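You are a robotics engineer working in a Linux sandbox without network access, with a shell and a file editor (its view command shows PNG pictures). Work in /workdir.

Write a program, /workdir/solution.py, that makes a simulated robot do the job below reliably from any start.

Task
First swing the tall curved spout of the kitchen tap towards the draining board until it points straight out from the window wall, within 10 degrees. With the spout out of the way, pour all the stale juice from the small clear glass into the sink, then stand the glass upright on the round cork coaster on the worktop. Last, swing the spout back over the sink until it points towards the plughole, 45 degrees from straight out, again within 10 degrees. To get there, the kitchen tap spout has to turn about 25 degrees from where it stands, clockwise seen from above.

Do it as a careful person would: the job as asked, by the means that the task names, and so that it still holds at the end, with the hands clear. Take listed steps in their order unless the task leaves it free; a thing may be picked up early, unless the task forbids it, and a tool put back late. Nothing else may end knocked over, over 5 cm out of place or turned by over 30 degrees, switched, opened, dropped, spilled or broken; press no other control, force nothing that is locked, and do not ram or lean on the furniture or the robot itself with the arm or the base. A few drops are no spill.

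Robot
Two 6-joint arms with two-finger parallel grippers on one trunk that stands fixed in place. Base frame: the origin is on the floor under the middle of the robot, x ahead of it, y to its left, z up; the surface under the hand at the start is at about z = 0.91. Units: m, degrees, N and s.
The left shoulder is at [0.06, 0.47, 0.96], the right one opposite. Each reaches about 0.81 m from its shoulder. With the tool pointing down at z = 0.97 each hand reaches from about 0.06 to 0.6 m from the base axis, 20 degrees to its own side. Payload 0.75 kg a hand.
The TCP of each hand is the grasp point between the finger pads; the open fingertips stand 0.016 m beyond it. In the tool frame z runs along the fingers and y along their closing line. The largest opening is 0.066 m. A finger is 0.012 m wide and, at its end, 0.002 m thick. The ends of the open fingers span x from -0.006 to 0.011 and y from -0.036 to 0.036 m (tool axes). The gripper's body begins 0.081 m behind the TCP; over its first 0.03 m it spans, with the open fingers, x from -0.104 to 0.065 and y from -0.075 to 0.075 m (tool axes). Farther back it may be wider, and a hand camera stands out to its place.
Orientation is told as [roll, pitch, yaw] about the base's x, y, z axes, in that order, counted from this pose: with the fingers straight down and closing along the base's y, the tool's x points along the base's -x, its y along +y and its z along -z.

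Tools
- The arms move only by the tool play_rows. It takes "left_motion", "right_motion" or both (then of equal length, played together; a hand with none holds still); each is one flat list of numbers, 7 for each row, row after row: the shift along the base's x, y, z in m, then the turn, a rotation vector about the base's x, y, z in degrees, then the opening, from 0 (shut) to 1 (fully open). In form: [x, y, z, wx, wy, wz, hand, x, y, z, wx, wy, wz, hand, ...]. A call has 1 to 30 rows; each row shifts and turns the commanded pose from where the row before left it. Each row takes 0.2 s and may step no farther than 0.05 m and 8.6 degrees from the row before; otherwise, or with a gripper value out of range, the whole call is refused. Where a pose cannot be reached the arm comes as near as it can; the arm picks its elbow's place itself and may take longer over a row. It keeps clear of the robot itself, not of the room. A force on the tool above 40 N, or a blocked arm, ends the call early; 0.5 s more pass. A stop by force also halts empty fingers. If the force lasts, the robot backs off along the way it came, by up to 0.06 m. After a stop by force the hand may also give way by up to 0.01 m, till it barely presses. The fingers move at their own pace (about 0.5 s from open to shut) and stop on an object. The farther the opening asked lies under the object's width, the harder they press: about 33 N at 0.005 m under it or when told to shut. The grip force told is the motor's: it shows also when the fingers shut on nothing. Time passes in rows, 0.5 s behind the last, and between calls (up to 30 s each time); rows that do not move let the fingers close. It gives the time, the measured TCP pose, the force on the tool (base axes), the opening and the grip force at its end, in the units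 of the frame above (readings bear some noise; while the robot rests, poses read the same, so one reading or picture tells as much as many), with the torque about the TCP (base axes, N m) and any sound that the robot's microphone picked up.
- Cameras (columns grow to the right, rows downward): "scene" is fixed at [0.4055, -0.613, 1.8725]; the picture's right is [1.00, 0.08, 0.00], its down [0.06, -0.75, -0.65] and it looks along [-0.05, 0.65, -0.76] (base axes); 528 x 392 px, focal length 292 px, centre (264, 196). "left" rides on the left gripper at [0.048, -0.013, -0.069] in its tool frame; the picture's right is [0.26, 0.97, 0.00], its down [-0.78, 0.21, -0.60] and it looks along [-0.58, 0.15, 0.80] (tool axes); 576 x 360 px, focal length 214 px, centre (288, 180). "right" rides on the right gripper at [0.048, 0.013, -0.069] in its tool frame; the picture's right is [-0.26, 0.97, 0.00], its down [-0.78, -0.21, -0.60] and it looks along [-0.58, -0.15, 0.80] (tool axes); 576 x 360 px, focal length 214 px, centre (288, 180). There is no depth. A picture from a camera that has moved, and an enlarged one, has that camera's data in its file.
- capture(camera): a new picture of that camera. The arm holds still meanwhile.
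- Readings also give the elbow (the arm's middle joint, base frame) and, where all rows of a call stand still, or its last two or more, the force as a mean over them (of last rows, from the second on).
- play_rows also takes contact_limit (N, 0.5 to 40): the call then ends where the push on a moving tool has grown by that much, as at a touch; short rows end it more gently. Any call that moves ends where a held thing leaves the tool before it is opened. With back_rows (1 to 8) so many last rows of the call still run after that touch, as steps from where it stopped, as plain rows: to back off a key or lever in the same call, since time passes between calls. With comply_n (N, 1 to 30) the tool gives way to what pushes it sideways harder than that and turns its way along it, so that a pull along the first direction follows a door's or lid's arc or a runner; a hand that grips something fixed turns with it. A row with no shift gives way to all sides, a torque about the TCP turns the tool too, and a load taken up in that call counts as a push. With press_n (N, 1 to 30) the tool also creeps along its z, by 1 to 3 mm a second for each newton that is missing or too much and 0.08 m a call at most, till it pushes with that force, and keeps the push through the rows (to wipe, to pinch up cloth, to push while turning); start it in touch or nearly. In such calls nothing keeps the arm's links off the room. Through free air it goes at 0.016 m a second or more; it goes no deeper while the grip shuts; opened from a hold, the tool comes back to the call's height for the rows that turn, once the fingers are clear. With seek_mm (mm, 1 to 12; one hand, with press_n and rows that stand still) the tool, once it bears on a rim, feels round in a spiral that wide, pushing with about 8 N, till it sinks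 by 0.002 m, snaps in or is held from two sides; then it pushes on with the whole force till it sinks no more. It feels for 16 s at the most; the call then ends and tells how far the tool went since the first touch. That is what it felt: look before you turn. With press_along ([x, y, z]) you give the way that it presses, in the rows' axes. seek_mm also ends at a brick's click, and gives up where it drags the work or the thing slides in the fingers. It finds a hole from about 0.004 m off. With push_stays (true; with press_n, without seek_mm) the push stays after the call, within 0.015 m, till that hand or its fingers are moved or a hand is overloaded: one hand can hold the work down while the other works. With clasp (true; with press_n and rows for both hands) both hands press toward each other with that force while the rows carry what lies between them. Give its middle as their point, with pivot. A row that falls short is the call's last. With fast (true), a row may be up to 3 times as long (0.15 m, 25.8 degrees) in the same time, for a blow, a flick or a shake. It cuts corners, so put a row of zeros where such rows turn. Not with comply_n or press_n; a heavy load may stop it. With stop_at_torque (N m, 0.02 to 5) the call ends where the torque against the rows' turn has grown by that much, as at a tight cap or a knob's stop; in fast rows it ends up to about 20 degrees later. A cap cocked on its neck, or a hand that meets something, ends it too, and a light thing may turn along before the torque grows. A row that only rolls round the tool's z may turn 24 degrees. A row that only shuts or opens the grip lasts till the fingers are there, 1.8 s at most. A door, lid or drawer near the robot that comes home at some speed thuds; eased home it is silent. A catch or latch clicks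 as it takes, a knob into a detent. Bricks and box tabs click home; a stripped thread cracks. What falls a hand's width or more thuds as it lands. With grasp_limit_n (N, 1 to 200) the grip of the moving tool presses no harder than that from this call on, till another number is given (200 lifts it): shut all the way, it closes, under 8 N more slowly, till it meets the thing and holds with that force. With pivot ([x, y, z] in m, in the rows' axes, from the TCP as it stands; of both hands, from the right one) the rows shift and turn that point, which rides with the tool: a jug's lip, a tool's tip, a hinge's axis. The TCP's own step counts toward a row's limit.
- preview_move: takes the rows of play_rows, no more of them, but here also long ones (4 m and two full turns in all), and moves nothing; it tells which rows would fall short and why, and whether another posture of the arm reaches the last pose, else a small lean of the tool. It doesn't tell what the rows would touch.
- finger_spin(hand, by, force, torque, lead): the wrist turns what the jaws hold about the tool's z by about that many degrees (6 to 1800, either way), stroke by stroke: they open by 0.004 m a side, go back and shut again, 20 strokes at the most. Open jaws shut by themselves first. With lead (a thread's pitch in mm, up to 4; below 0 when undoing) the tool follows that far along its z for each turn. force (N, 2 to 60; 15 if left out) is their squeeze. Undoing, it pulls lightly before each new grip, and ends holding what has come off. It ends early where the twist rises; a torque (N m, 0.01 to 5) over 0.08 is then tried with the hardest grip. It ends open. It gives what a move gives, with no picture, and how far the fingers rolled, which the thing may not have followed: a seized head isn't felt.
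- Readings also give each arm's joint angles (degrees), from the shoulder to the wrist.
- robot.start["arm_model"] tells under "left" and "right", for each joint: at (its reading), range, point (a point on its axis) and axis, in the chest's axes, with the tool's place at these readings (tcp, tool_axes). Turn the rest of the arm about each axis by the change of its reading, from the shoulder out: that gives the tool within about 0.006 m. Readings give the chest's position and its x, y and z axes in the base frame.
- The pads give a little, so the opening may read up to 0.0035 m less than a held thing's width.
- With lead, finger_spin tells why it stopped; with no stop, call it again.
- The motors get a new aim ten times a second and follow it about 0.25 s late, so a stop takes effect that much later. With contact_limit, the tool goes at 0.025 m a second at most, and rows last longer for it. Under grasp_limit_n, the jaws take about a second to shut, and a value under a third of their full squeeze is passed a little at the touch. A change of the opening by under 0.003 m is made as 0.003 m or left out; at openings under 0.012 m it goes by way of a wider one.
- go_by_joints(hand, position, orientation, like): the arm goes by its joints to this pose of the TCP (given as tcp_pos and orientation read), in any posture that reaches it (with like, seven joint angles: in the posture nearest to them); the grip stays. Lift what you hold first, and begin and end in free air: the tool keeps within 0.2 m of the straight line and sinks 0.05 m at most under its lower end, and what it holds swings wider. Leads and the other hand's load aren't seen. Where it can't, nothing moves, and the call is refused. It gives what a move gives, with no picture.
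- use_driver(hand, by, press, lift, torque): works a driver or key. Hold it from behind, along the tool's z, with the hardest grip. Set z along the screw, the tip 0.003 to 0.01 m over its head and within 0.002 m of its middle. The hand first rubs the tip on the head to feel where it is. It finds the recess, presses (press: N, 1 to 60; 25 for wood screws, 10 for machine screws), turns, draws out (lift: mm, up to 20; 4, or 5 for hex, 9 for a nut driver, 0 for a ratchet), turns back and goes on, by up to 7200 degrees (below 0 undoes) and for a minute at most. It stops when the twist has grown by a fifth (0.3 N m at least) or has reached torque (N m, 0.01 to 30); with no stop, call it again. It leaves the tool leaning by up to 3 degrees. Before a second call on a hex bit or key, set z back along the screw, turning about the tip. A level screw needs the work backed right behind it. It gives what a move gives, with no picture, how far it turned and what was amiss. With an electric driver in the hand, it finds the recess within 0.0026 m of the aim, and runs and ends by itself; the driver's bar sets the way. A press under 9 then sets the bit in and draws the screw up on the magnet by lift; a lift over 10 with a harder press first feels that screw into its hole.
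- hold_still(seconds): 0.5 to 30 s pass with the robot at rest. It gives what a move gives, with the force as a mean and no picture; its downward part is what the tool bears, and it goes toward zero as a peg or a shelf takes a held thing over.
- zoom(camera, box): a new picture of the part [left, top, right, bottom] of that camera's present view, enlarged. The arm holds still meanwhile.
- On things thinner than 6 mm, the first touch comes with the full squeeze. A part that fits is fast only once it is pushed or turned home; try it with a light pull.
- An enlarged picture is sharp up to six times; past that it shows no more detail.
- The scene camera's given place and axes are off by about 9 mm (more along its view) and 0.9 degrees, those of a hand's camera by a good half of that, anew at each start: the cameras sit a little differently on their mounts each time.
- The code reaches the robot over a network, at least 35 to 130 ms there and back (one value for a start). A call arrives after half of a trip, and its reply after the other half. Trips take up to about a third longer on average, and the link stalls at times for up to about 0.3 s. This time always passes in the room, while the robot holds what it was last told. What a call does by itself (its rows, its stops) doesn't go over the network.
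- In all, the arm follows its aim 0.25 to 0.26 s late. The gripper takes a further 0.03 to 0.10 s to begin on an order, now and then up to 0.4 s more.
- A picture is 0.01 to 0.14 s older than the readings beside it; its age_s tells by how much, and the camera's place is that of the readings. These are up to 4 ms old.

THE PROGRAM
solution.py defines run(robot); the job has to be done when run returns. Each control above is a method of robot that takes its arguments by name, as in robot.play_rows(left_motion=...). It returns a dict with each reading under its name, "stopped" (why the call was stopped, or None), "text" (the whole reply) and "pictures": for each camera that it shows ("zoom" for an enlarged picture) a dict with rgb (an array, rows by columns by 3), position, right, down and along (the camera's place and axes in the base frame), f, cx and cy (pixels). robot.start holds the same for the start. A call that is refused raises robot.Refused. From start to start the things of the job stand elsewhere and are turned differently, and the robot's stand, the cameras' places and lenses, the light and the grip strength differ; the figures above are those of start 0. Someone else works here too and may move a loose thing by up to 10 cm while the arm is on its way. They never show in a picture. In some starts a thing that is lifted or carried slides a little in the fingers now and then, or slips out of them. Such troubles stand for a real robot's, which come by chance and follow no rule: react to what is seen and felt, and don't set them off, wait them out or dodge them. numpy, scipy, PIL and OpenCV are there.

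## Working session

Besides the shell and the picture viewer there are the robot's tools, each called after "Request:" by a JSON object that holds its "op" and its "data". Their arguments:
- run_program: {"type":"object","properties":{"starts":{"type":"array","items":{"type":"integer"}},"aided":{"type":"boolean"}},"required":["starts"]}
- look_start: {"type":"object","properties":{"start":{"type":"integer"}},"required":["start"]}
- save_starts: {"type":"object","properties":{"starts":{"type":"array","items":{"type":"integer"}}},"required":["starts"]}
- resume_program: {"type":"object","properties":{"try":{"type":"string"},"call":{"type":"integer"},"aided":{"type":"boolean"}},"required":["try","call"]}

Start 0 reads:
t: 0.0
left_tcp_pos: [0.3002, 0.4696, 1.1584]
left_orientation: [0.1, 0.3, 0.1]
left_force: [0.4, -1.3, 0.0]
left_wrist_torque: [0.0, -0.02, 0.0]
left_opening: 0.066
left_grasp_force: 0.0
left_joint angles: [0.1, -19.3, 0.0, 90.8, -0.1, 108.9, 0.2]
left_elbow: [0.0171, 0.47, 1.2631]
right_tcp_pos: [0.3003, -0.4696, 1.1587]
right_orientation: [0.1, 0.3, 0.1]
right_force: [-0.5, -0.3, -0.9]
right_wrist_torque: [0.0, -0.01, 0.01]
right_opening: 0.066
right_grasp_force: 0.0
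right_joint angles: [0.0, -19.3, 0.0, 90.7, 0.1, 108.9, -0.1]
right_elbow: [0.0168, -0.4702, 1.2631]
chest position: [-0.0002, 0.0, 0.9599]
chest axes: [[1.0, 0.0, 0.0], [0.0, 1.0, 0.0], [0.0, 0.0, 1.0]]
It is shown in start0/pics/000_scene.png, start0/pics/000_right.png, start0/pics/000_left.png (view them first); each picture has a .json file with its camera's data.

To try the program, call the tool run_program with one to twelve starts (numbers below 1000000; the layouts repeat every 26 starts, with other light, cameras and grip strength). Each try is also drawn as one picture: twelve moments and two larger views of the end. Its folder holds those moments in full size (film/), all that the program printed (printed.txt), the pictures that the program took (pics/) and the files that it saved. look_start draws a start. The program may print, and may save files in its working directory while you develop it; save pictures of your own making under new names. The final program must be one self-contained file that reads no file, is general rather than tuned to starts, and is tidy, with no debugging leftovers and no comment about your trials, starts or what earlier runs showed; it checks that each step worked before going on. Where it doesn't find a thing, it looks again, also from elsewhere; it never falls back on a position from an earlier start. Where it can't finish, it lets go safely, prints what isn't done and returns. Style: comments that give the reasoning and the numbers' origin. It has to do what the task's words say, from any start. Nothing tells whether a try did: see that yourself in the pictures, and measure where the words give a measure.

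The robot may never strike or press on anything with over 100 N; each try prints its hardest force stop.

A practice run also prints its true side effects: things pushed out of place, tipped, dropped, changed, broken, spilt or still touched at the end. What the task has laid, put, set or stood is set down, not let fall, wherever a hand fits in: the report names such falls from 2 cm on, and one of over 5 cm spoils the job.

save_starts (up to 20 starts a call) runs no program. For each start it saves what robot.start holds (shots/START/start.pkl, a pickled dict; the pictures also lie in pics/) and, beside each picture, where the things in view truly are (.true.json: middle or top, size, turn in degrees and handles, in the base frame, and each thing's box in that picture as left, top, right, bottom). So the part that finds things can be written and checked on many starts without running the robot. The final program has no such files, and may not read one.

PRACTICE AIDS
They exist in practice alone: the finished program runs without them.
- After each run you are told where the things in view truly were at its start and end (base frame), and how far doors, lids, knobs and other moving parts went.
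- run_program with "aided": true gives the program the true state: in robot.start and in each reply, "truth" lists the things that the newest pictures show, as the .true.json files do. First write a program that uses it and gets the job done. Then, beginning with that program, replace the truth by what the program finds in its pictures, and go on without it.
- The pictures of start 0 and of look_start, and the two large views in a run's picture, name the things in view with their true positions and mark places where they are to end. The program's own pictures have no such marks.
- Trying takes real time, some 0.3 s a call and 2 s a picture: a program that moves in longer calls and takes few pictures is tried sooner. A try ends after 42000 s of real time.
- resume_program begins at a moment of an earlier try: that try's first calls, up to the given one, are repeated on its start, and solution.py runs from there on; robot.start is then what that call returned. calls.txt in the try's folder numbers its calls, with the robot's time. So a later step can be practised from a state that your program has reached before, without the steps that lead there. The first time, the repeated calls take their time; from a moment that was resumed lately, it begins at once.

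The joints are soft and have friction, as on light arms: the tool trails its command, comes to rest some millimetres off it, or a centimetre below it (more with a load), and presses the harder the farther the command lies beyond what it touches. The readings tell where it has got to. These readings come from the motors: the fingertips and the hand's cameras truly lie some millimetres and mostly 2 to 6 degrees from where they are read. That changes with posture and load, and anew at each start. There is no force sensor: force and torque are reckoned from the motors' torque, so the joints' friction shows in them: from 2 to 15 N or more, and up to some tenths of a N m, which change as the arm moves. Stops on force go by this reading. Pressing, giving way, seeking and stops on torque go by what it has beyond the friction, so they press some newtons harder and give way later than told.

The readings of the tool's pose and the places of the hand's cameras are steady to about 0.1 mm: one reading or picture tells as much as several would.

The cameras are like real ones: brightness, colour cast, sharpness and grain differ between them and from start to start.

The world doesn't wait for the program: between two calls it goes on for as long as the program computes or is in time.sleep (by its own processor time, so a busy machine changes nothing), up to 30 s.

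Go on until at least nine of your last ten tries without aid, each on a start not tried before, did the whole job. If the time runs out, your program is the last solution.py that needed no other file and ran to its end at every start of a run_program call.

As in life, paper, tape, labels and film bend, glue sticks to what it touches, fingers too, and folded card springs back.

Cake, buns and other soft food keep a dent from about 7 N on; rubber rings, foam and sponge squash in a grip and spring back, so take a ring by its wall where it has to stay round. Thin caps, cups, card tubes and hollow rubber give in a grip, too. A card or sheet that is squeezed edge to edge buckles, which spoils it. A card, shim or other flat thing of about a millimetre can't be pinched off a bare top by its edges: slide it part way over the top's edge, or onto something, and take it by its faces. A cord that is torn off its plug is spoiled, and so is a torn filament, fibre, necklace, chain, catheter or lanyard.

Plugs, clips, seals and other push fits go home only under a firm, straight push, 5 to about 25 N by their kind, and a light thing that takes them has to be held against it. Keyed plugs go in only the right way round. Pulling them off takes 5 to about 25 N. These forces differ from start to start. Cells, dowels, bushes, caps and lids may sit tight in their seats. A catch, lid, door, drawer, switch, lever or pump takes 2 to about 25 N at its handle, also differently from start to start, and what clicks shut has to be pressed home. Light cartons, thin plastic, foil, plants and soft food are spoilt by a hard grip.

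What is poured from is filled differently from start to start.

```bash
cd /workdir; ls -laR . | head -50; for f in start0/pics/*.json; do echo $f; cat $f; echo; done; nproc; free -g; python3 -c "import sys, numpy, scipy, cv2, PIL; print(sys.version, numpy.__version__, scipy.__version__, cv2.__version__, PIL.__version__)"
```

```text
.:
total 16
drwxr-xr-x  4 agent agent 4096 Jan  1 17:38 .
drwxr-xr-x 22 root  root  4096 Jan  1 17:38 ..
drwxr-xr-x  2 agent agent 4096 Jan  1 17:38 pics
drwxr-xr-x  3 agent agent 4096 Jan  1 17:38 start0

./pics:
total 8
drwxr-xr-x 2 agent agent 4096 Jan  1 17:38 .
drwxr-xr-x 4 agent agent 4096 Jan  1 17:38 ..

./start0:
total 12
drwxr-xr-x 3 agent agent 4096 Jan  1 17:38 .
drwxr-xr-x 4 agent agent 4096 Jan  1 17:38 ..
drwxr-xr-x 2 agent agent 4096 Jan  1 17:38 pics

./start0/pics:
total 1016
drwxr-xr-x 2 agent agent   4096 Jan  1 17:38 .
drwxr-xr-x 3 agent agent   4096 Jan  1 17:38 ..
-rw-r--r-- 1 agent agent    196 Jan  1  1970 000_left.json
-rw-r--r-- 1 agent agent 329033 Jan  1  1970 000_left.png
-rw-r--r-- 1 agent agent    199 Jan  1  1970 000_right.json
-rw-r--r-- 1 agent agent 317727 Jan  1  1970 000_right.png
-rw-r--r-- 1 agent agent    197 Jan  1  1970 000_scene.json
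-rw-r--r-- 1 agent agent 366163 Jan  1  1970 000_scene.png
start0/pics/000_left.json
{"position": [0.2527, 0.4569, 1.2278], "right": [-0.2575, 0.9663, 0.0006], "down": [0.779, 0.2072, 0.5918], "along": [0.5717, 0.1528, -0.8061], "f": 213.6, "cx": 288.0, "cy": 180.0, "age_s": 0.02}
start0/pics/000_right.json
{"position": [0.2528, -0.4568, 1.2285], "right": [0.255, 0.9669, -0.0013], "down": [0.7794, -0.2048, 0.5921], "along": [0.5722, -0.152, -0.8058], "f": 213.6, "cx": 288.0, "cy": 180.0, "age_s": 0.034}
start0/pics/000_scene.json
{"position": [0.4055, -0.613, 1.8725], "right": [0.9971, 0.0764, 0.0], "down": [0.0578, -0.7545, -0.6538], "along": [-0.0499, 0.6518, -0.7567], "f": 292.3, "cx": 264.0, "cy": 196.0, "age_s": 0.068}
2
               total        used        free      shared  buff/cache   available
Mem:               3           0           3           0           0           3
Swap:              0           0           0
3.13.15 (main, Aug  5 2026, 12:25:43) [GCC 15.3.0] 2.3.5 1.16.1 4.12.0 12.3.0
```

View /workdir/start0/pics/000_scene.png

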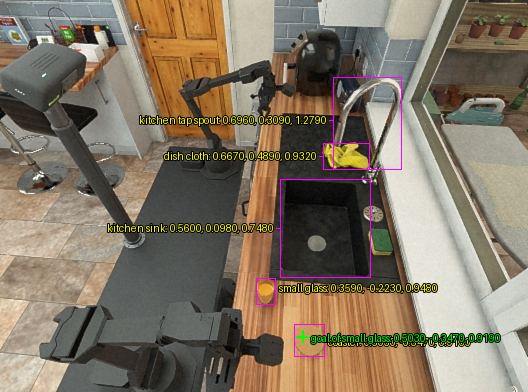

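View /workdir/start0/pics/000_right.png

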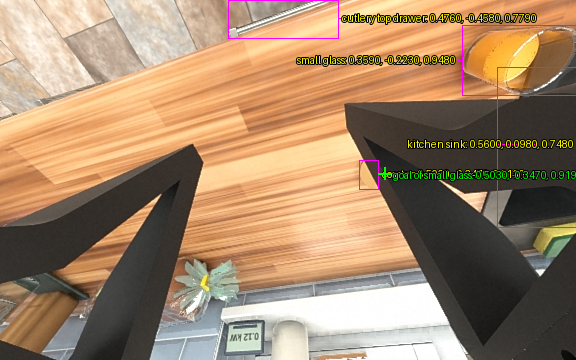

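View /workdir/start0/pics/000_left.png

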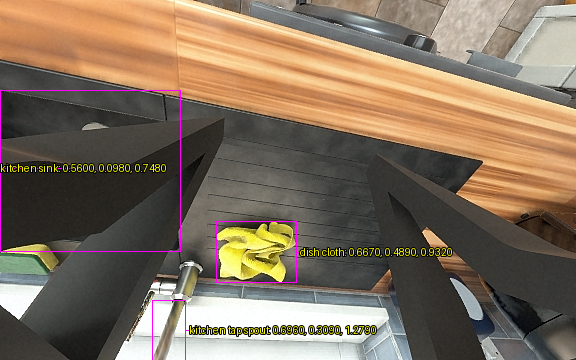

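Request:
{"op": "save_starts", "data": {"starts": [0,1,2,3,4,5,6,7,8,9,10,11,12,13,14,15,16,17,18,19]}}

```text
shots/0: start.pkl, pics/000_scene.true.json, pics/000_right.true.json, pics/000_left.true.json
shots/1: start.pkl, pics/000_scene.true.json, pics/000_right.true.json, pics/000_left.true.json
shots/2: start.pkl, pics/000_scene.true.json, pics/000_right.true.json, pics/000_left.true.json
shots/3: start.pkl, pics/000_scene.true.json, pics/000_right.true.json, pics/000_left.true.json
shots/4: start.pkl, pics/000_scene.true.json, pics/000_right.true.json, pics/000_left.true.json
shots/5: start.pkl, pics/000_scene.true.json, pics/000_right.true.json, pics/000_left.true.json
shots/6: start.pkl, pics/000_scene.true.json, pics/000_right.true.json, pics/000_left.true.json
shots/7: start.pkl, pics/000_scene.true.json, pics/000_right.true.json, pics/000_left.true.json
shots/8: start.pkl, pics/000_scene.true.json, pics/000_right.true.json, pics/000_left.true.json
shots/9: start.pkl, pics/000_scene.true.json, pics/000_right.true.json, pics/000_left.true.json
shots/10: start.pkl, pics/000_scene.true.json, pics/000_right.true.json, pics/000_left.true.json
shots/11: start.pkl, pics/000_scene.true.json, pics/000_right.true.json, pics/000_left.true.json
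shots/12: start.pkl, pics/000_scene.true.json, pics/000_right.true.json, pics/000_left.true.json
shots/13: start.pkl, pics/000_scene.true.json, pics/000_right.true.json, pics/000_left.true.json
shots/14: start.pkl, pics/000_scene.true.json, pics/000_right.true.json, pics/000_left.true.json
shots/15: start.pkl, pics/000_scene.true.json, pics/000_right.true.json, pics/000_left.true.json
shots/16: start.pkl, pics/000_scene.true.json, pics/000_right.true.json, pics/000_left.true.json
shots/17: start.pkl, pics/000_scene.true.json, pics/000_right.true.json, pics/000_left.true.json
shots/18: start.pkl, pics/000_scene.true.json, pics/000_right.true.json, pics/000_left.true.json
shots/19: start.pkl, pics/000_scene.true.json, pics/000_right.true.json, pics/000_left.true.json
```

Request:
{"op": "look_start", "data": {"start": 1}}

```text
t: 0.0
left_tcp_pos: [0.3005, 0.4705, 1.1579]
left_orientation: [0.0, 0.4, -0.1]
left_force: [-0.2, 0.2, 0.6]
left_wrist_torque: [0.03, 0.03, 0.0]
left_opening: 0.066
left_grasp_force: 0.0
left_joint angles: [-0.1, -19.2, 0.0, 90.8, 0.0, 108.9, -0.2]
left_elbow: [0.017, 0.47, 1.263]
right_tcp_pos: [0.3004, -0.4704, 1.1589]
right_orientation: [-0.1, 0.3, 0.1]
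right_force: [-0.1, -0.1, 1.1]
right_wrist_torque: [0.04, 0.04, -0.02]
right_opening: 0.066
right_grasp_force: 0.0
right_joint angles: [0.0, -19.3, 0.0, 90.7, -0.1, 108.9, -0.2]
right_elbow: [0.0169, -0.47, 1.2631]
chest position: [-0.0001, -0.0001, 0.9599]
chest axes: [[1.0, 0.0, 0.0], [0.0, 1.0, 0.0], [0.0, 0.0, 1.0]]
pictures: runs/002_start1/pics/000_scene.png, runs/002_start1/pics/000_right.png, runs/002_start1/pics/000_left.png
```

Request:
{"op": "save_starts", "data": {"starts": [20,21,22,23,24,25,26,27,28,29,30,31,32,33,34,35,36,37,38,39]}}

```text
shots/20: start.pkl, pics/000_scene.true.json, pics/000_right.true.json, pics/000_left.true.json
shots/21: start.pkl, pics/000_scene.true.json, pics/000_right.true.json, pics/000_left.true.json
shots/22: start.pkl, pics/000_scene.true.json, pics/000_right.true.json, pics/000_left.true.json
shots/23: start.pkl, pics/000_scene.true.json, pics/000_right.true.json, pics/000_left.true.json
shots/24: start.pkl, pics/000_scene.true.json, pics/000_right.true.json, pics/000_left.true.json
shots/25: start.pkl, pics/000_scene.true.json, pics/000_right.true.json, pics/000_left.true.json
shots/26: start.pkl, pics/000_scene.true.json, pics/000_right.true.json, pics/000_left.true.json
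shots/27: start.pkl, pics/000_scene.true.json, pics/000_right.true.json, pics/000_left.true.json
shots/28: start.pkl, pics/000_scene.true.json, pics/000_right.true.json, pics/000_left.true.json
shots/29: start.pkl, pics/000_scene.true.json, pics/000_right.true.json, pics/000_left.true.json
shots/30: start.pkl, pics/000_scene.true.json, pics/000_right.true.json, pics/000_left.true.json
shots/31: start.pkl, pics/000_scene.true.json, pics/000_right.true.json, pics/000_left.true.json
shots/32: start.pkl, pics/000_scene.true.json, pics/000_right.true.json, pics/000_left.true.json
shots/33: start.pkl, pics/000_scene.true.json, pics/000_right.true.json, pics/000_left.true.json
shots/34: start.pkl, pics/000_scene.true.json, pics/000_right.true.json, pics/000_left.true.json
shots/35: start.pkl, pics/000_scene.true.json, pics/000_right.true.json, pics/000_left.true.json
shots/36: start.pkl, pics/000_scene.true.json, pics/000_right.true.json, pics/000_left.true.json
shots/37: start.pkl, pics/000_scene.true.json, pics/000_right.true.json, pics/000_left.true.json
shots/38: start.pkl, pics/000_scene.true.json, pics/000_right.true.json, pics/000_left.true.json
shots/39: start.pkl, pics/000_scene.true.json, pics/000_right.true.json, pics/000_left.true.json
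```

```bash
cd /workdir; ls -R shots/0; for f in shots/0/pics/*.true.json; do echo $f; cat $f; echo; done; python3 -c "
import pickle
d=pickle.load(open('shots/0/start.pkl','rb'))
for k,v in d.items():
    if k=='pictures':
        for c,p in v.items(): print(c,{a:(b if a!='rgb' else b.shape) for a,b in p.items()})
    else: print(k,v)
"
```

```text
shots/0:
pics
start.pkl

shots/0/pics:
000_left.json
000_left.png
000_left.true.json
000_right.json
000_right.png
000_right.true.json
000_scene.json
000_scene.png
000_scene.true.json
shots/0/pics/000_left.true.json
{"time_s": 0.0, "things": [{"name": "kitchen tap spout", "centre": [0.696, 0.309, 1.279], "handles": [[0.582, 0.256, 1.28]], "moves": "turns", "axis": [0.0, 0.0, 1.0], "pivot": [0.772, 0.345, 1.007], "now": 25.0, "shut_open": [0.0, 60.0], "box": [152, 300, 185, 360]}, {"name": "small glass", "centre": [0.359, -0.223, 0.948], "size": [0.06, 0.06, 0.075], "yaw": 163.0, "tilt": 0, "foot_top_z": [0.91, 0.985]}, {"name": "kitchen sink", "top": [0.56, 0.098, 0.748], "size": [0.4, 0.27], "yaw": -90.0, "box": [0, 90, 180, 251]}, {"name": "coaster", "centre": [0.503, -0.347, 0.913], "size": [0.09, 0.09, 0.006], "yaw": -178.0, "tilt": 0, "foot_top_z": [0.91, 0.916]}, {"name": "cutlery top drawer", "centre": [0.476, -0.458, 0.779], "handles": [[0.248, -0.458, 0.802]], "moves": "slides", "axis": [-1.0, 0.0, 0.0], "now": 0.0, "shut_open": [0.0, 0.42]}, {"name": "dish cloth", "centre": [0.667, 0.489, 0.932], "corners": [[0.791, 0.415, 0.924], [0.75, 0.56, 0.943], [0.585, 0.553, 0.931], [0.623, 0.407, 0.927]], "top_z": 0.96, "own_corners": [[0.576, 0.519, 0.918], [0.657, 0.452, 0.918], [0.791, 0.464, 0.918], [0.705, 0.522, 0.957]], "lies_open": 0.28, "box": [216, 221, 296, 282]}]}
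shots/0/pics/000_right.true.json
{"time_s": 0.0, "things": [{"name": "kitchen tap spout", "centre": [0.696, 0.309, 1.279], "handles": [[0.582, 0.256, 1.28]], "moves": "turns", "axis": [0.0, 0.0, 1.0], "pivot": [0.772, 0.345, 1.007], "now": 25.0, "shut_open": [0.0, 60.0]}, {"name": "small glass", "centre": [0.359, -0.223, 0.948], "size": [0.06, 0.06, 0.075], "yaw": 163.0, "tilt": 0, "foot_top_z": [0.91, 0.985], "box": [462, 25, 576, 95]}, {"name": "kitchen sink", "top": [0.56, 0.098, 0.748], "size": [0.4, 0.27], "yaw": -90.0, "box": [497, 67, 576, 227]}, {"name": "coaster", "centre": [0.503, -0.347, 0.913], "size": [0.09, 0.09, 0.006], "yaw": -178.0, "tilt": 0, "foot_top_z": [0.91, 0.916], "box": [359, 160, 378, 189]}, {"name": "cutlery top drawer", "centre": [0.476, -0.458, 0.779], "handles": [[0.248, -0.458, 0.802]], "moves": "slides", "axis": [-1.0, 0.0, 0.0], "now": 0.0, "shut_open": [0.0, 0.42], "box": [228, 0, 338, 38]}, {"name": "dish cloth", "centre": [0.667, 0.489, 0.932], "corners": [[0.791, 0.415, 0.924], [0.75, 0.56, 0.943], [0.585, 0.553, 0.931], [0.623, 0.407, 0.927]], "top_z": 0.96, "own_corners": [[0.576, 0.519, 0.918], [0.657, 0.452, 0.918], [0.791, 0.464, 0.918], [0.705, 0.522, 0.957]], "lies_open": 0.28}]}
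shots/0/pics/000_scene.true.json
{"time_s": 0.0, "things": [{"name": "kitchen tap spout", "centre": [0.696, 0.309, 1.279], "handles": [[0.582, 0.256, 1.28]], "moves": "turns", "axis": [0.0, 0.0, 1.0], "pivot": [0.772, 0.345, 1.007], "now": 25.0, "shut_open": [0.0, 60.0], "box": [333, 77, 401, 169]}, {"name": "small glass", "centre": [0.359, -0.223, 0.948], "size": [0.06, 0.06, 0.075], "yaw": 163.0, "tilt": 0, "foot_top_z": [0.91, 0.985], "box": [256, 278, 275, 304]}, {"name": "kitchen sink", "top": [0.56, 0.098, 0.748], "size": [0.4, 0.27], "yaw": -90.0, "box": [280, 179, 370, 277]}, {"name": "coaster", "centre": [0.503, -0.347, 0.913], "size": [0.09, 0.09, 0.006], "yaw": -178.0, "tilt": 0, "foot_top_z": [0.91, 0.916], "box": [294, 324, 324, 356]}, {"name": "cutlery top drawer", "centre": [0.476, -0.458, 0.779], "handles": [[0.248, -0.458, 0.802]], "moves": "slides", "axis": [-1.0, 0.0, 0.0], "now": 0.0, "shut_open": [0.0, 0.42]}, {"name": "dish cloth", "centre": [0.667, 0.489, 0.932], "corners": [[0.791, 0.415, 0.924], [0.75, 0.56, 0.943], [0.585, 0.553, 0.931], [0.623, 0.407, 0.927]], "top_z": 0.96, "own_corners": [[0.576, 0.519, 0.918], [0.657, 0.452, 0.918], [0.791, 0.464, 0.918], [0.705, 0.522, 0.957]], "lies_open": 0.28, "box": [323, 143, 369, 169]}]}
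stopped None
text t: 0.0
left_tcp_pos: [0.3002, 0.4696, 1.1584]
left_orientation: [0.1, 0.3, 0.1]
left_force: [0.4, -1.3, 0.0]
left_wrist_torque: [0.0, -0.02, 0.0]
left_opening: 0.066
left_grasp_force: 0.0
left_joint angles: [0.1, -19.3, 0.0, 90.8, -0.1, 108.9, 0.2]
left_elbow: [0.0171, 0.47, 1.2631]
right_tcp_pos: [0.3003, -0.4696, 1.1587]
right_orientation: [0.1, 0.3, 0.1]
right_force: [-0.5, -0.3, -0.9]
right_wrist_torque: [0.0, -0.01, 0.01]
right_opening: 0.066
right_grasp_force: 0.0
right_joint angles: [0.0, -19.3, 0.0, 90.7, 0.1, 108.9, -0.1]
right_elbow: [0.0168, -0.4702, 1.2631]
chest position: [-0.0002, 0.0, 0.9599]
chest axes: [[1.0, 0.0, 0.0], [0.0, 1.0, 0.0], [0.0, 0.0, 1.0]]
t 0.0
left_tcp_pos [0.3002, 0.4696, 1.1584]
left_orientation [0.1, 0.3, 0.1]
left_force [0.4, -1.3, 0.0]
left_wrist_torque [0.0, -0.02, 0.0]
left_opening 0.066
left_grasp_force 0.0
left_joint angles [0.1, -19.3, 0.0, 90.8, -0.1, 108.9, 0.2]
left_elbow [0.0171, 0.47, 1.2631]
right_tcp_pos [0.3003, -0.4696, 1.1587]
right_orientation [0.1, 0.3, 0.1]
right_force [-0.5, -0.3, -0.9]
right_wrist_torque [0.0, -0.01, 0.01]
right_opening 0.066
right_grasp_force 0.0
right_joint angles [0.0, -19.3, 0.0, 90.7, 0.1, 108.9, -0.1]
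right_elbow [0.0168, -0.4702, 1.2631]
chest position [-0.0002, 0.0, 0.9599]
chest axes [[1.0, 0.0, 0.0], [0.0, 1.0, 0.0], [0.0, 0.0, 1.0]]
scene {'position': array([ 0.4055, -0.613 ,  1.8725]), 'right': array([0.9971, 0.0764, 0.    ]), 'down': array([ 0.0578, -0.7545, -0.6538]), 'along': array([-0.0499,  0.6518, -0.7567]), 'f': 292.3, 'cx': 264.0, 'cy': 196.0, 'age_s': 0.068, 'rgb': (392, 528, 3)}
right {'position': array([ 0.2528, -0.4568,  1.2285]), 'right': array([ 0.255 ,  0.9669, -0.0013]), 'down': array([ 0.7794, -0.2048,  0.5921]), 'along': array([ 0.5722, -0.152 , -0.8058]), 'f': 213.6, 'cx': 288.0, 'cy': 180.0, 'age_s': 0.034, 'rgb': (360, 576, 3)}
left {'position': array([0.2527, 0.4569, 1.2278]), 'right': array([-2.575e-01,  9.663e-01,  6.000e-04]), 'down': array([0.779 , 0.2072, 0.5918]), 'along': array([ 0.5717,  0.1528, -0.8061]), 'f': 213.6, 'cx': 288.0, 'cy': 180.0, 'age_s': 0.02, 'rgb': (360, 576, 3)}
arm_model {'left': {'at': [0.11, -19.3, 0.0, 90.76, -0.05, 108.93, 0.16], 'range': [[-175.0, 175.0], [-104.0, 70.0], [0.0, 0.0], [2.0, 178.0], [-175.0, 175.0], [-105.0, 126.0], [-175.0, 175.0]], 'point': [[0.06, 0.47, -0.0481], [0.06, 0.47, 0.0], [0.06, 0.47, 0.0], [0.017, 0.4701, 0.3028], [0.2066, 0.4697, 0.3664], [0.3014, 0.4695, 0.3982], [0.3007, 0.4696, 0.2935]], 'axis': [[0.0, 0.0, -1.0], [0.0019, 1.0, 0.0], [0.0, 0.0, 0.0], [0.0019, 1.0, 0.0], [-0.9481, 0.0018, -0.3181], [0.0017, 1.0, 0.0009], [0.0067, -0.0009, 1.0]], 'slides': [False, False, False, False, False, False, False], 'tcp': [0.3002, 0.4697, 0.1985], 'tool_axes': [[-1.0, -0.002, 0.0059], [-0.002, 1.0, 0.0009], [-0.0059, 0.0009, -1.0]]}, 'right': {'at': [0.0, -19.29, 0.0, 90.72, 0.12, 108.93, -0.07], 'range': [[-175.0, 175.0], [-104.0, 70.0], [0.0, 0.0], [2.0, 178.0], [-175.0, 175.0], [-105.0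, 126.0], [-175.0, 175.0]], 'point': [[0.06, -0.47, -0.048], [0.06, -0.47, 0.0], [0.06, -0.47, 0.0], [0.0171, -0.47, 0.3028], [0.2067, -0.47, 0.3665], [0.3015, -0.47, 0.3984], [0.3008, -0.4698, 0.2936]], 'axis': [[0.0, 0.0, 1.0], [-0.0001, 1.0, 0.0], [0.0, 0.0, 0.0], [-0.0001, 1.0, 0.0], [0.9479, 0.0001, 0.3184], [-0.0007, 1.0, 0.0019], [-0.0063, 0.0019, -1.0]], 'slides': [False, False, False, False, False, False, False], 'tcp': [0.3003, -0.4696, 0.1986], 'tool_axes': [[-1.0, -0.0012, 0.0055], [-0.0012, 1.0, 0.0019], [-0.0055, 0.0019, -1.0]]}}
```

```bash
cd /workdir; cat > tab.py <<'E'
import json,pickle,numpy as np
for s in range(40):
    T={}
    for c in ('scene','left','right'):
        for t in json.load(open(f'shots/{s}/pics/000_{c}.true.json'))['things']: T[t['name']]=t
    d=pickle.load(open(f'shots/{s}/start.pkl','rb'))
    sp=T['kitchen tap spout'];g=T['small glass'];k=T['kitchen sink'];c=T['coaster']
    p=d['pictures']['scene']
    print(s,'piv',sp['pivot'],'h',sp['handles'][0],'now',sp['now'],sp['shut_open'],'G',g['centre'],g['size'][1:],'S',k['top'],k['yaw'],'C',c['centre'][:2],c['size'][0],'cam',p['position'],p['f'], [n for n in T if n not in('kitchen tap spout','small glass','kitchen sink','coaster')])
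E
python3 tab.py
python3 - <<'E'
from PIL import Image
for k in range(3):
    W=Image.new('RGB',(528*3,392*3))
    for i in range(9):
        W.paste(Image.open(f'/workdir/shots/{k*9+i}/pics/000_scene.png'),((i%3)*528,(i//3)*392))
    W.save(f'/workdir/pics/m{k}.png')
E
```

```text
0 piv [0.772, 0.345, 1.007] h [0.582, 0.256, 1.28] now 25.0 [0.0, 60.0] G [0.359, -0.223, 0.948] [0.06, 0.075] S [0.56, 0.098, 0.748] -90.0 C [0.503, -0.347] 0.09 cam [ 0.4055 -0.613   1.8725] 292.3 ['cutlery top drawer', 'dish cloth']
1 piv [0.772, 0.345, 1.007] h [0.582, 0.256, 1.28] now 25.0 [0.0, 60.0] G [0.32, -0.176, 0.948] [0.06, 0.075] S [0.56, 0.098, 0.748] -90.0 C [0.368, -0.433] 0.09 cam [-0.0625  0.3871  1.9009] 405.6 ['cutlery top drawer', 'dish cloth']
2 piv [0.772, 0.345, 1.007] h [0.582, 0.256, 1.28] now 25.0 [0.0, 60.0] G [0.314, -0.067, 0.948] [0.06, 0.075] S [0.56, 0.098, 0.748] -90.0 C [0.365, -0.334] 0.09 cam [0.5436 0.7818 1.6777] 418.3 ['cutlery top drawer', 'dish cloth']
3 piv [0.772, 0.345, 1.007] h [0.582, 0.256, 1.28] now 25.0 [0.0, 60.0] G [0.306, -0.205, 0.948] [0.06, 0.075] S [0.56, 0.098, 0.748] -90.0 C [0.38, -0.355] 0.09 cam [0.1901 0.5758 1.8909] 453.1 ['cutlery top drawer', 'dish cloth']
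4 piv [0.772, 0.345, 1.007] h [0.582, 0.256, 1.28] now 25.0 [0.0, 60.0] G [0.313, -0.084, 0.948] [0.06, 0.075] S [0.56, 0.098, 0.748] -90.0 C [0.363, -0.43] 0.09 cam [-0.4258  0.6984  1.907 ] 538.5 ['cutlery top drawer', 'dish cloth']
5 piv [0.772, 0.345, 1.007] h [0.582, 0.256, 1.28] now 25.0 [0.0, 60.0] G [0.295, -0.153, 0.948] [0.06, 0.075] S [0.56, 0.098, 0.748] -90.0 C [0.414, -0.381] 0.09 cam [ 0.5995 -0.5464  1.9032] 294.3 ['cutlery top drawer', 'dish cloth']
6 piv [0.772, 0.345, 1.007] h [0.582, 0.256, 1.28] now 25.0 [0.0, 60.0] G [0.291, -0.2, 0.948] [0.06, 0.075] S [0.56, 0.098, 0.748] -90.0 C [0.426, -0.35] 0.09 cam [-0.1372  0.7518  2.0957] 538.5 ['cutlery top drawer', 'dish cloth']
7 piv [0.772, 0.345, 1.007] h [0.582, 0.256, 1.28] now 25.0 [0.0, 60.0] G [0.38, -0.257, 0.948] [0.06, 0.075] S [0.56, 0.098, 0.748] -90.0 C [0.414, -0.361] 0.09 cam [0.0085 0.551  1.803 ] 367.6 ['cutlery top drawer', 'dish cloth']
8 piv [0.772, 0.345, 1.007] h [0.582, 0.256, 1.28] now 25.0 [0.0, 60.0] G [0.317, -0.033, 0.948] [0.06, 0.075] S [0.56, 0.098, 0.748] -90.0 C [0.337, -0.438] 0.09 cam [-0.0462  0.4639  1.8898] 413.2 ['cutlery top drawer', 'dish cloth']
9 piv [0.772, 0.345, 1.007] h [0.582, 0.256, 1.28] now 25.0 [0.0, 60.0] G [0.312, -0.188, 0.948] [0.06, 0.075] S [0.56, 0.098, 0.748] -90.0 C [0.411, -0.315] 0.09 cam [0.5295 0.8004 1.6541] 408.8 ['cutlery top drawer', 'dish cloth']
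10 piv [0.772, 0.345, 1.007] h [0.582, 0.256, 1.28] now 25.0 [0.0, 60.0] G [0.334, -0.057, 0.948] [0.06, 0.075] S [0.56, 0.098, 0.748] -90.0 C [0.335, -0.398] 0.09 cam [ 0.6731 -0.4917  1.924 ] 310.3 ['cutlery top drawer', 'dish cloth']
11 piv [0.772, 0.345, 1.007] h [0.582, 0.256, 1.28] now 25.0 [0.0, 60.0] G [0.41, -0.202, 0.948] [0.06, 0.075] S [0.56, 0.098, 0.748] -90.0 C [0.421, -0.397] 0.09 cam [ 0.6229 -1.0506  1.8779] 407.8 ['cutlery top drawer', 'dish cloth']
12 piv [0.772, 0.345, 1.007] h [0.582, 0.256, 1.28] now 25.0 [0.0, 60.0] G [0.304, -0.086, 0.948] [0.06, 0.075] S [0.56, 0.098, 0.748] -90.0 C [0.473, -0.238] 0.09 cam [0.0084 0.5649 1.8282] 380.3 ['cutlery top drawer', 'dish cloth']
13 piv [0.772, 0.345, 1.007] h [0.582, 0.256, 1.28] now 25.0 [0.0, 60.0] G [0.308, -0.228, 0.948] [0.06, 0.075] S [0.56, 0.098, 0.748] -90.0 C [0.451, -0.217] 0.09 cam [ 0.3233 -0.608   1.8807] 339.9 ['cutlery top drawer', 'dish cloth']
14 piv [0.772, 0.345, 1.007] h [0.582, 0.256, 1.28] now 25.0 [0.0, 60.0] G [0.317, -0.207, 0.948] [0.06, 0.075] S [0.56, 0.098, 0.748] -90.0 C [0.399, -0.321] 0.09 cam [0.59   0.8103 1.6176] 410.2 ['cutlery top drawer', 'dish cloth']
15 piv [0.772, 0.345, 1.007] h [0.582, 0.256, 1.28] now 25.0 [0.0, 60.0] G [0.281, -0.118, 0.948] [0.06, 0.075] S [0.56, 0.098, 0.748] -90.0 C [0.419, -0.368] 0.09 cam [-0.2843  0.4842  1.6729] 479.3 ['cutlery top drawer', 'dish cloth']
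16 piv [0.772, 0.345, 1.007] h [0.582, 0.256, 1.28] now 25.0 [0.0, 60.0] G [0.286, -0.01, 0.948] [0.06, 0.075] S [0.56, 0.098, 0.748] -90.0 C [0.485, -0.211] 0.09 cam [ 0.641  -0.5749  1.8729] 338.8 ['cutlery top drawer', 'dish cloth']
17 piv [0.772, 0.345, 1.007] h [0.582, 0.256, 1.28] now 25.0 [0.0, 60.0] G [0.29, -0.104, 0.948] [0.06, 0.075] S [0.56, 0.098, 0.748] -90.0 C [0.432, -0.285] 0.09 cam [ 0.6661 -0.947   2.0011] 447.7 ['cutlery top drawer', 'dish cloth']
18 piv [0.772, 0.345, 1.007] h [0.582, 0.256, 1.28] now 25.0 [0.0, 60.0] G [0.344, -0.235, 0.948] [0.06, 0.075] S [0.56, 0.098, 0.748] -90.0 C [0.503, -0.274] 0.09 cam [ 0.4904 -0.5627  1.9113] 315.4 ['cutlery top drawer', 'dish cloth']
19 piv [0.772, 0.345, 1.007] h [0.582, 0.256, 1.28] now 25.0 [0.0, 60.0] G [0.38, -0.194, 0.948] [0.06, 0.075] S [0.56, 0.098, 0.748] -90.0 C [0.386, -0.371] 0.09 cam [ 0.5325 -0.9786  1.9923] 411.6 ['cutlery top drawer', 'dish cloth']
20 piv [0.772, 0.345, 1.007] h [0.582, 0.256, 1.28] now 25.0 [0.0, 60.0] G [0.313, -0.245, 0.948] [0.06, 0.075] S [0.56, 0.098, 0.748] -90.0 C [0.434, -0.31] 0.09 cam [0.1368 0.5715 1.8761] 444.6 ['cutlery top drawer', 'dish cloth']
21 piv [0.772, 0.345, 1.007] h [0.582, 0.256, 1.28] now 25.0 [0.0, 60.0] G [0.298, -0.152, 0.948] [0.06, 0.075] S [0.56, 0.098, 0.748] -90.0 C [0.483, -0.236] 0.09 cam [0.7212 0.7514 1.6364] 412.2 ['cutlery top drawer', 'dish cloth']
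22 piv [0.772, 0.345, 1.007] h [0.582, 0.256, 1.28] now 25.0 [0.0, 60.0] G [0.325, -0.08, 0.948] [0.06, 0.075] S [0.56, 0.098, 0.748] -90.0 C [0.5, -0.36] 0.09 cam [-0.1269  0.4353  1.8261] 490.2 ['cutlery top drawer', 'dish cloth']
23 piv [0.772, 0.345, 1.007] h [0.582, 0.256, 1.28] now 25.0 [0.0, 60.0] G [0.315, -0.218, 0.948] [0.06, 0.075] S [0.56, 0.098, 0.748] -90.0 C [0.414, -0.237] 0.09 cam [0.1672 0.6104 1.8528] 455.3 ['cutlery top drawer', 'dish cloth']
24 piv [0.772, 0.345, 1.007] h [0.582, 0.256, 1.28] now 25.0 [0.0, 60.0] G [0.303, -0.205, 0.948] [0.06, 0.075] S [0.56, 0.098, 0.748] -90.0 C [0.368, -0.398] 0.09 cam [-0.048   0.5953  1.7711] 386.6 ['cutlery top drawer', 'dish cloth']
25 piv [0.772, 0.345, 1.007] h [0.582, 0.256, 1.28] now 25.0 [0.0, 60.0] G [0.322, -0.223, 0.948] [0.06, 0.075] S [0.56, 0.098, 0.748] -90.0 C [0.356, -0.395] 0.09 cam [ 0.3164 -0.569   1.911 ] 275.4 ['cutlery top drawer', 'dish cloth']
26 piv [0.772, 0.345, 1.007] h [0.582, 0.256, 1.28] now 25.0 [0.0, 60.0] G [0.359, -0.223, 0.948] [0.06, 0.075] S [0.56, 0.098, 0.748] -90.0 C [0.503, -0.347] 0.09 cam [ 0.6432 -0.563   1.8733] 300.6 ['cutlery top drawer', 'dish cloth']
27 piv [0.772, 0.345, 1.007] h [0.582, 0.256, 1.28] now 25.0 [0.0, 60.0] G [0.32, -0.176, 0.948] [0.06, 0.075] S [0.56, 0.098, 0.748] -90.0 C [0.368, -0.433] 0.09 cam [0.007  0.6181 1.7734] 377.8 ['cutlery top drawer', 'dish cloth']
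28 piv [0.772, 0.345, 1.007] h [0.582, 0.256, 1.28] now 25.0 [0.0, 60.0] G [0.314, -0.067, 0.948] [0.06, 0.075] S [0.56, 0.098, 0.748] -90.0 C [0.365, -0.334] 0.09 cam [ 0.4361 -0.5905  1.9011] 301.5 ['cutlery top drawer', 'dish cloth']
29 piv [0.772, 0.345, 1.007] h [0.582, 0.256, 1.28] now 25.0 [0.0, 60.0] G [0.306, -0.205, 0.948] [0.06, 0.075] S [0.56, 0.098, 0.748] -90.0 C [0.38, -0.355] 0.09 cam [0.2483 0.553  1.9196] 463.4 ['cutlery top drawer', 'dish cloth']
30 piv [0.772, 0.345, 1.007] h [0.582, 0.256, 1.28] now 25.0 [0.0, 60.0] G [0.313, -0.084, 0.948] [0.06, 0.075] S [0.56, 0.098, 0.748] -90.0 C [0.363, -0.43] 0.09 cam [-0.0208  0.6612  1.7123] 387.0 ['cutlery top drawer', 'dish cloth']
31 piv [0.772, 0.345, 1.007] h [0.582, 0.256, 1.28] now 25.0 [0.0, 60.0] G [0.295, -0.153, 0.948] [0.06, 0.075] S [0.56, 0.098, 0.748] -90.0 C [0.414, -0.381] 0.09 cam [-0.1976  0.4445  1.7806] 456.3 ['cutlery top drawer', 'dish cloth']
32 piv [0.772, 0.345, 1.007] h [0.582, 0.256, 1.28] now 25.0 [0.0, 60.0] G [0.291, -0.2, 0.948] [0.06, 0.075] S [0.56, 0.098, 0.748] -90.0 C [0.426, -0.35] 0.09 cam [0.1044 0.6697 1.7857] 376.0 ['cutlery top drawer', 'dish cloth']
33 piv [0.772, 0.345, 1.007] h [0.582, 0.256, 1.28] now 25.0 [0.0, 60.0] G [0.38, -0.257, 0.948] [0.06, 0.075] S [0.56, 0.098, 0.748] -90.0 C [0.414, -0.361] 0.09 cam [ 0.465  -0.6113  1.8678] 288.3 ['cutlery top drawer', 'dish cloth']
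34 piv [0.772, 0.345, 1.007] h [0.582, 0.256, 1.28] now 25.0 [0.0, 60.0] G [0.317, -0.033, 0.948] [0.06, 0.075] S [0.56, 0.098, 0.748] -90.0 C [0.337, -0.438] 0.09 cam [-0.0094  0.5539  1.8464] 387.9 ['cutlery top drawer', 'dish cloth']
35 piv [0.772, 0.345, 1.007] h [0.582, 0.256, 1.28] now 25.0 [0.0, 60.0] G [0.312, -0.188, 0.948] [0.06, 0.075] S [0.56, 0.098, 0.748] -90.0 C [0.411, -0.315] 0.09 cam [-0.242   0.5659  1.6105] 454.7 ['cutlery top drawer', 'dish cloth']
36 piv [0.772, 0.345, 1.007] h [0.582, 0.256, 1.28] now 25.0 [0.0, 60.0] G [0.334, -0.057, 0.948] [0.06, 0.075] S [0.56, 0.098, 0.748] -90.0 C [0.335, -0.398] 0.09 cam [0.1671 0.6261 1.8401] 466.1 ['cutlery top drawer', 'dish cloth']
37 piv [0.772, 0.345, 1.007] h [0.582, 0.256, 1.28] now 25.0 [0.0, 60.0] G [0.41, -0.202, 0.948] [0.06, 0.075] S [0.56, 0.098, 0.748] -90.0 C [0.421, -0.397] 0.09 cam [ 0.569  -0.6754  1.7907] 280.9 ['cutlery top drawer', 'dish cloth']
38 piv [0.772, 0.345, 1.007] h [0.582, 0.256, 1.28] now 25.0 [0.0, 60.0] G [0.304, -0.086, 0.948] [0.06, 0.075] S [0.56, 0.098, 0.748] -90.0 C [0.473, -0.238] 0.09 cam [ 0.5719 -0.7715  1.6856] 338.4 ['cutlery top drawer', 'dish cloth']
39 piv [0.772, 0.345, 1.007] h [0.582, 0.256, 1.28] now 25.0 [0.0, 60.0] G [0.308, -0.228, 0.948] [0.06, 0.075] S [0.56, 0.098, 0.748] -90.0 C [0.451, -0.217] 0.09 cam [-0.4456  0.7385  1.8491] 538.5 ['cutlery top drawer', 'dish cloth']
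```

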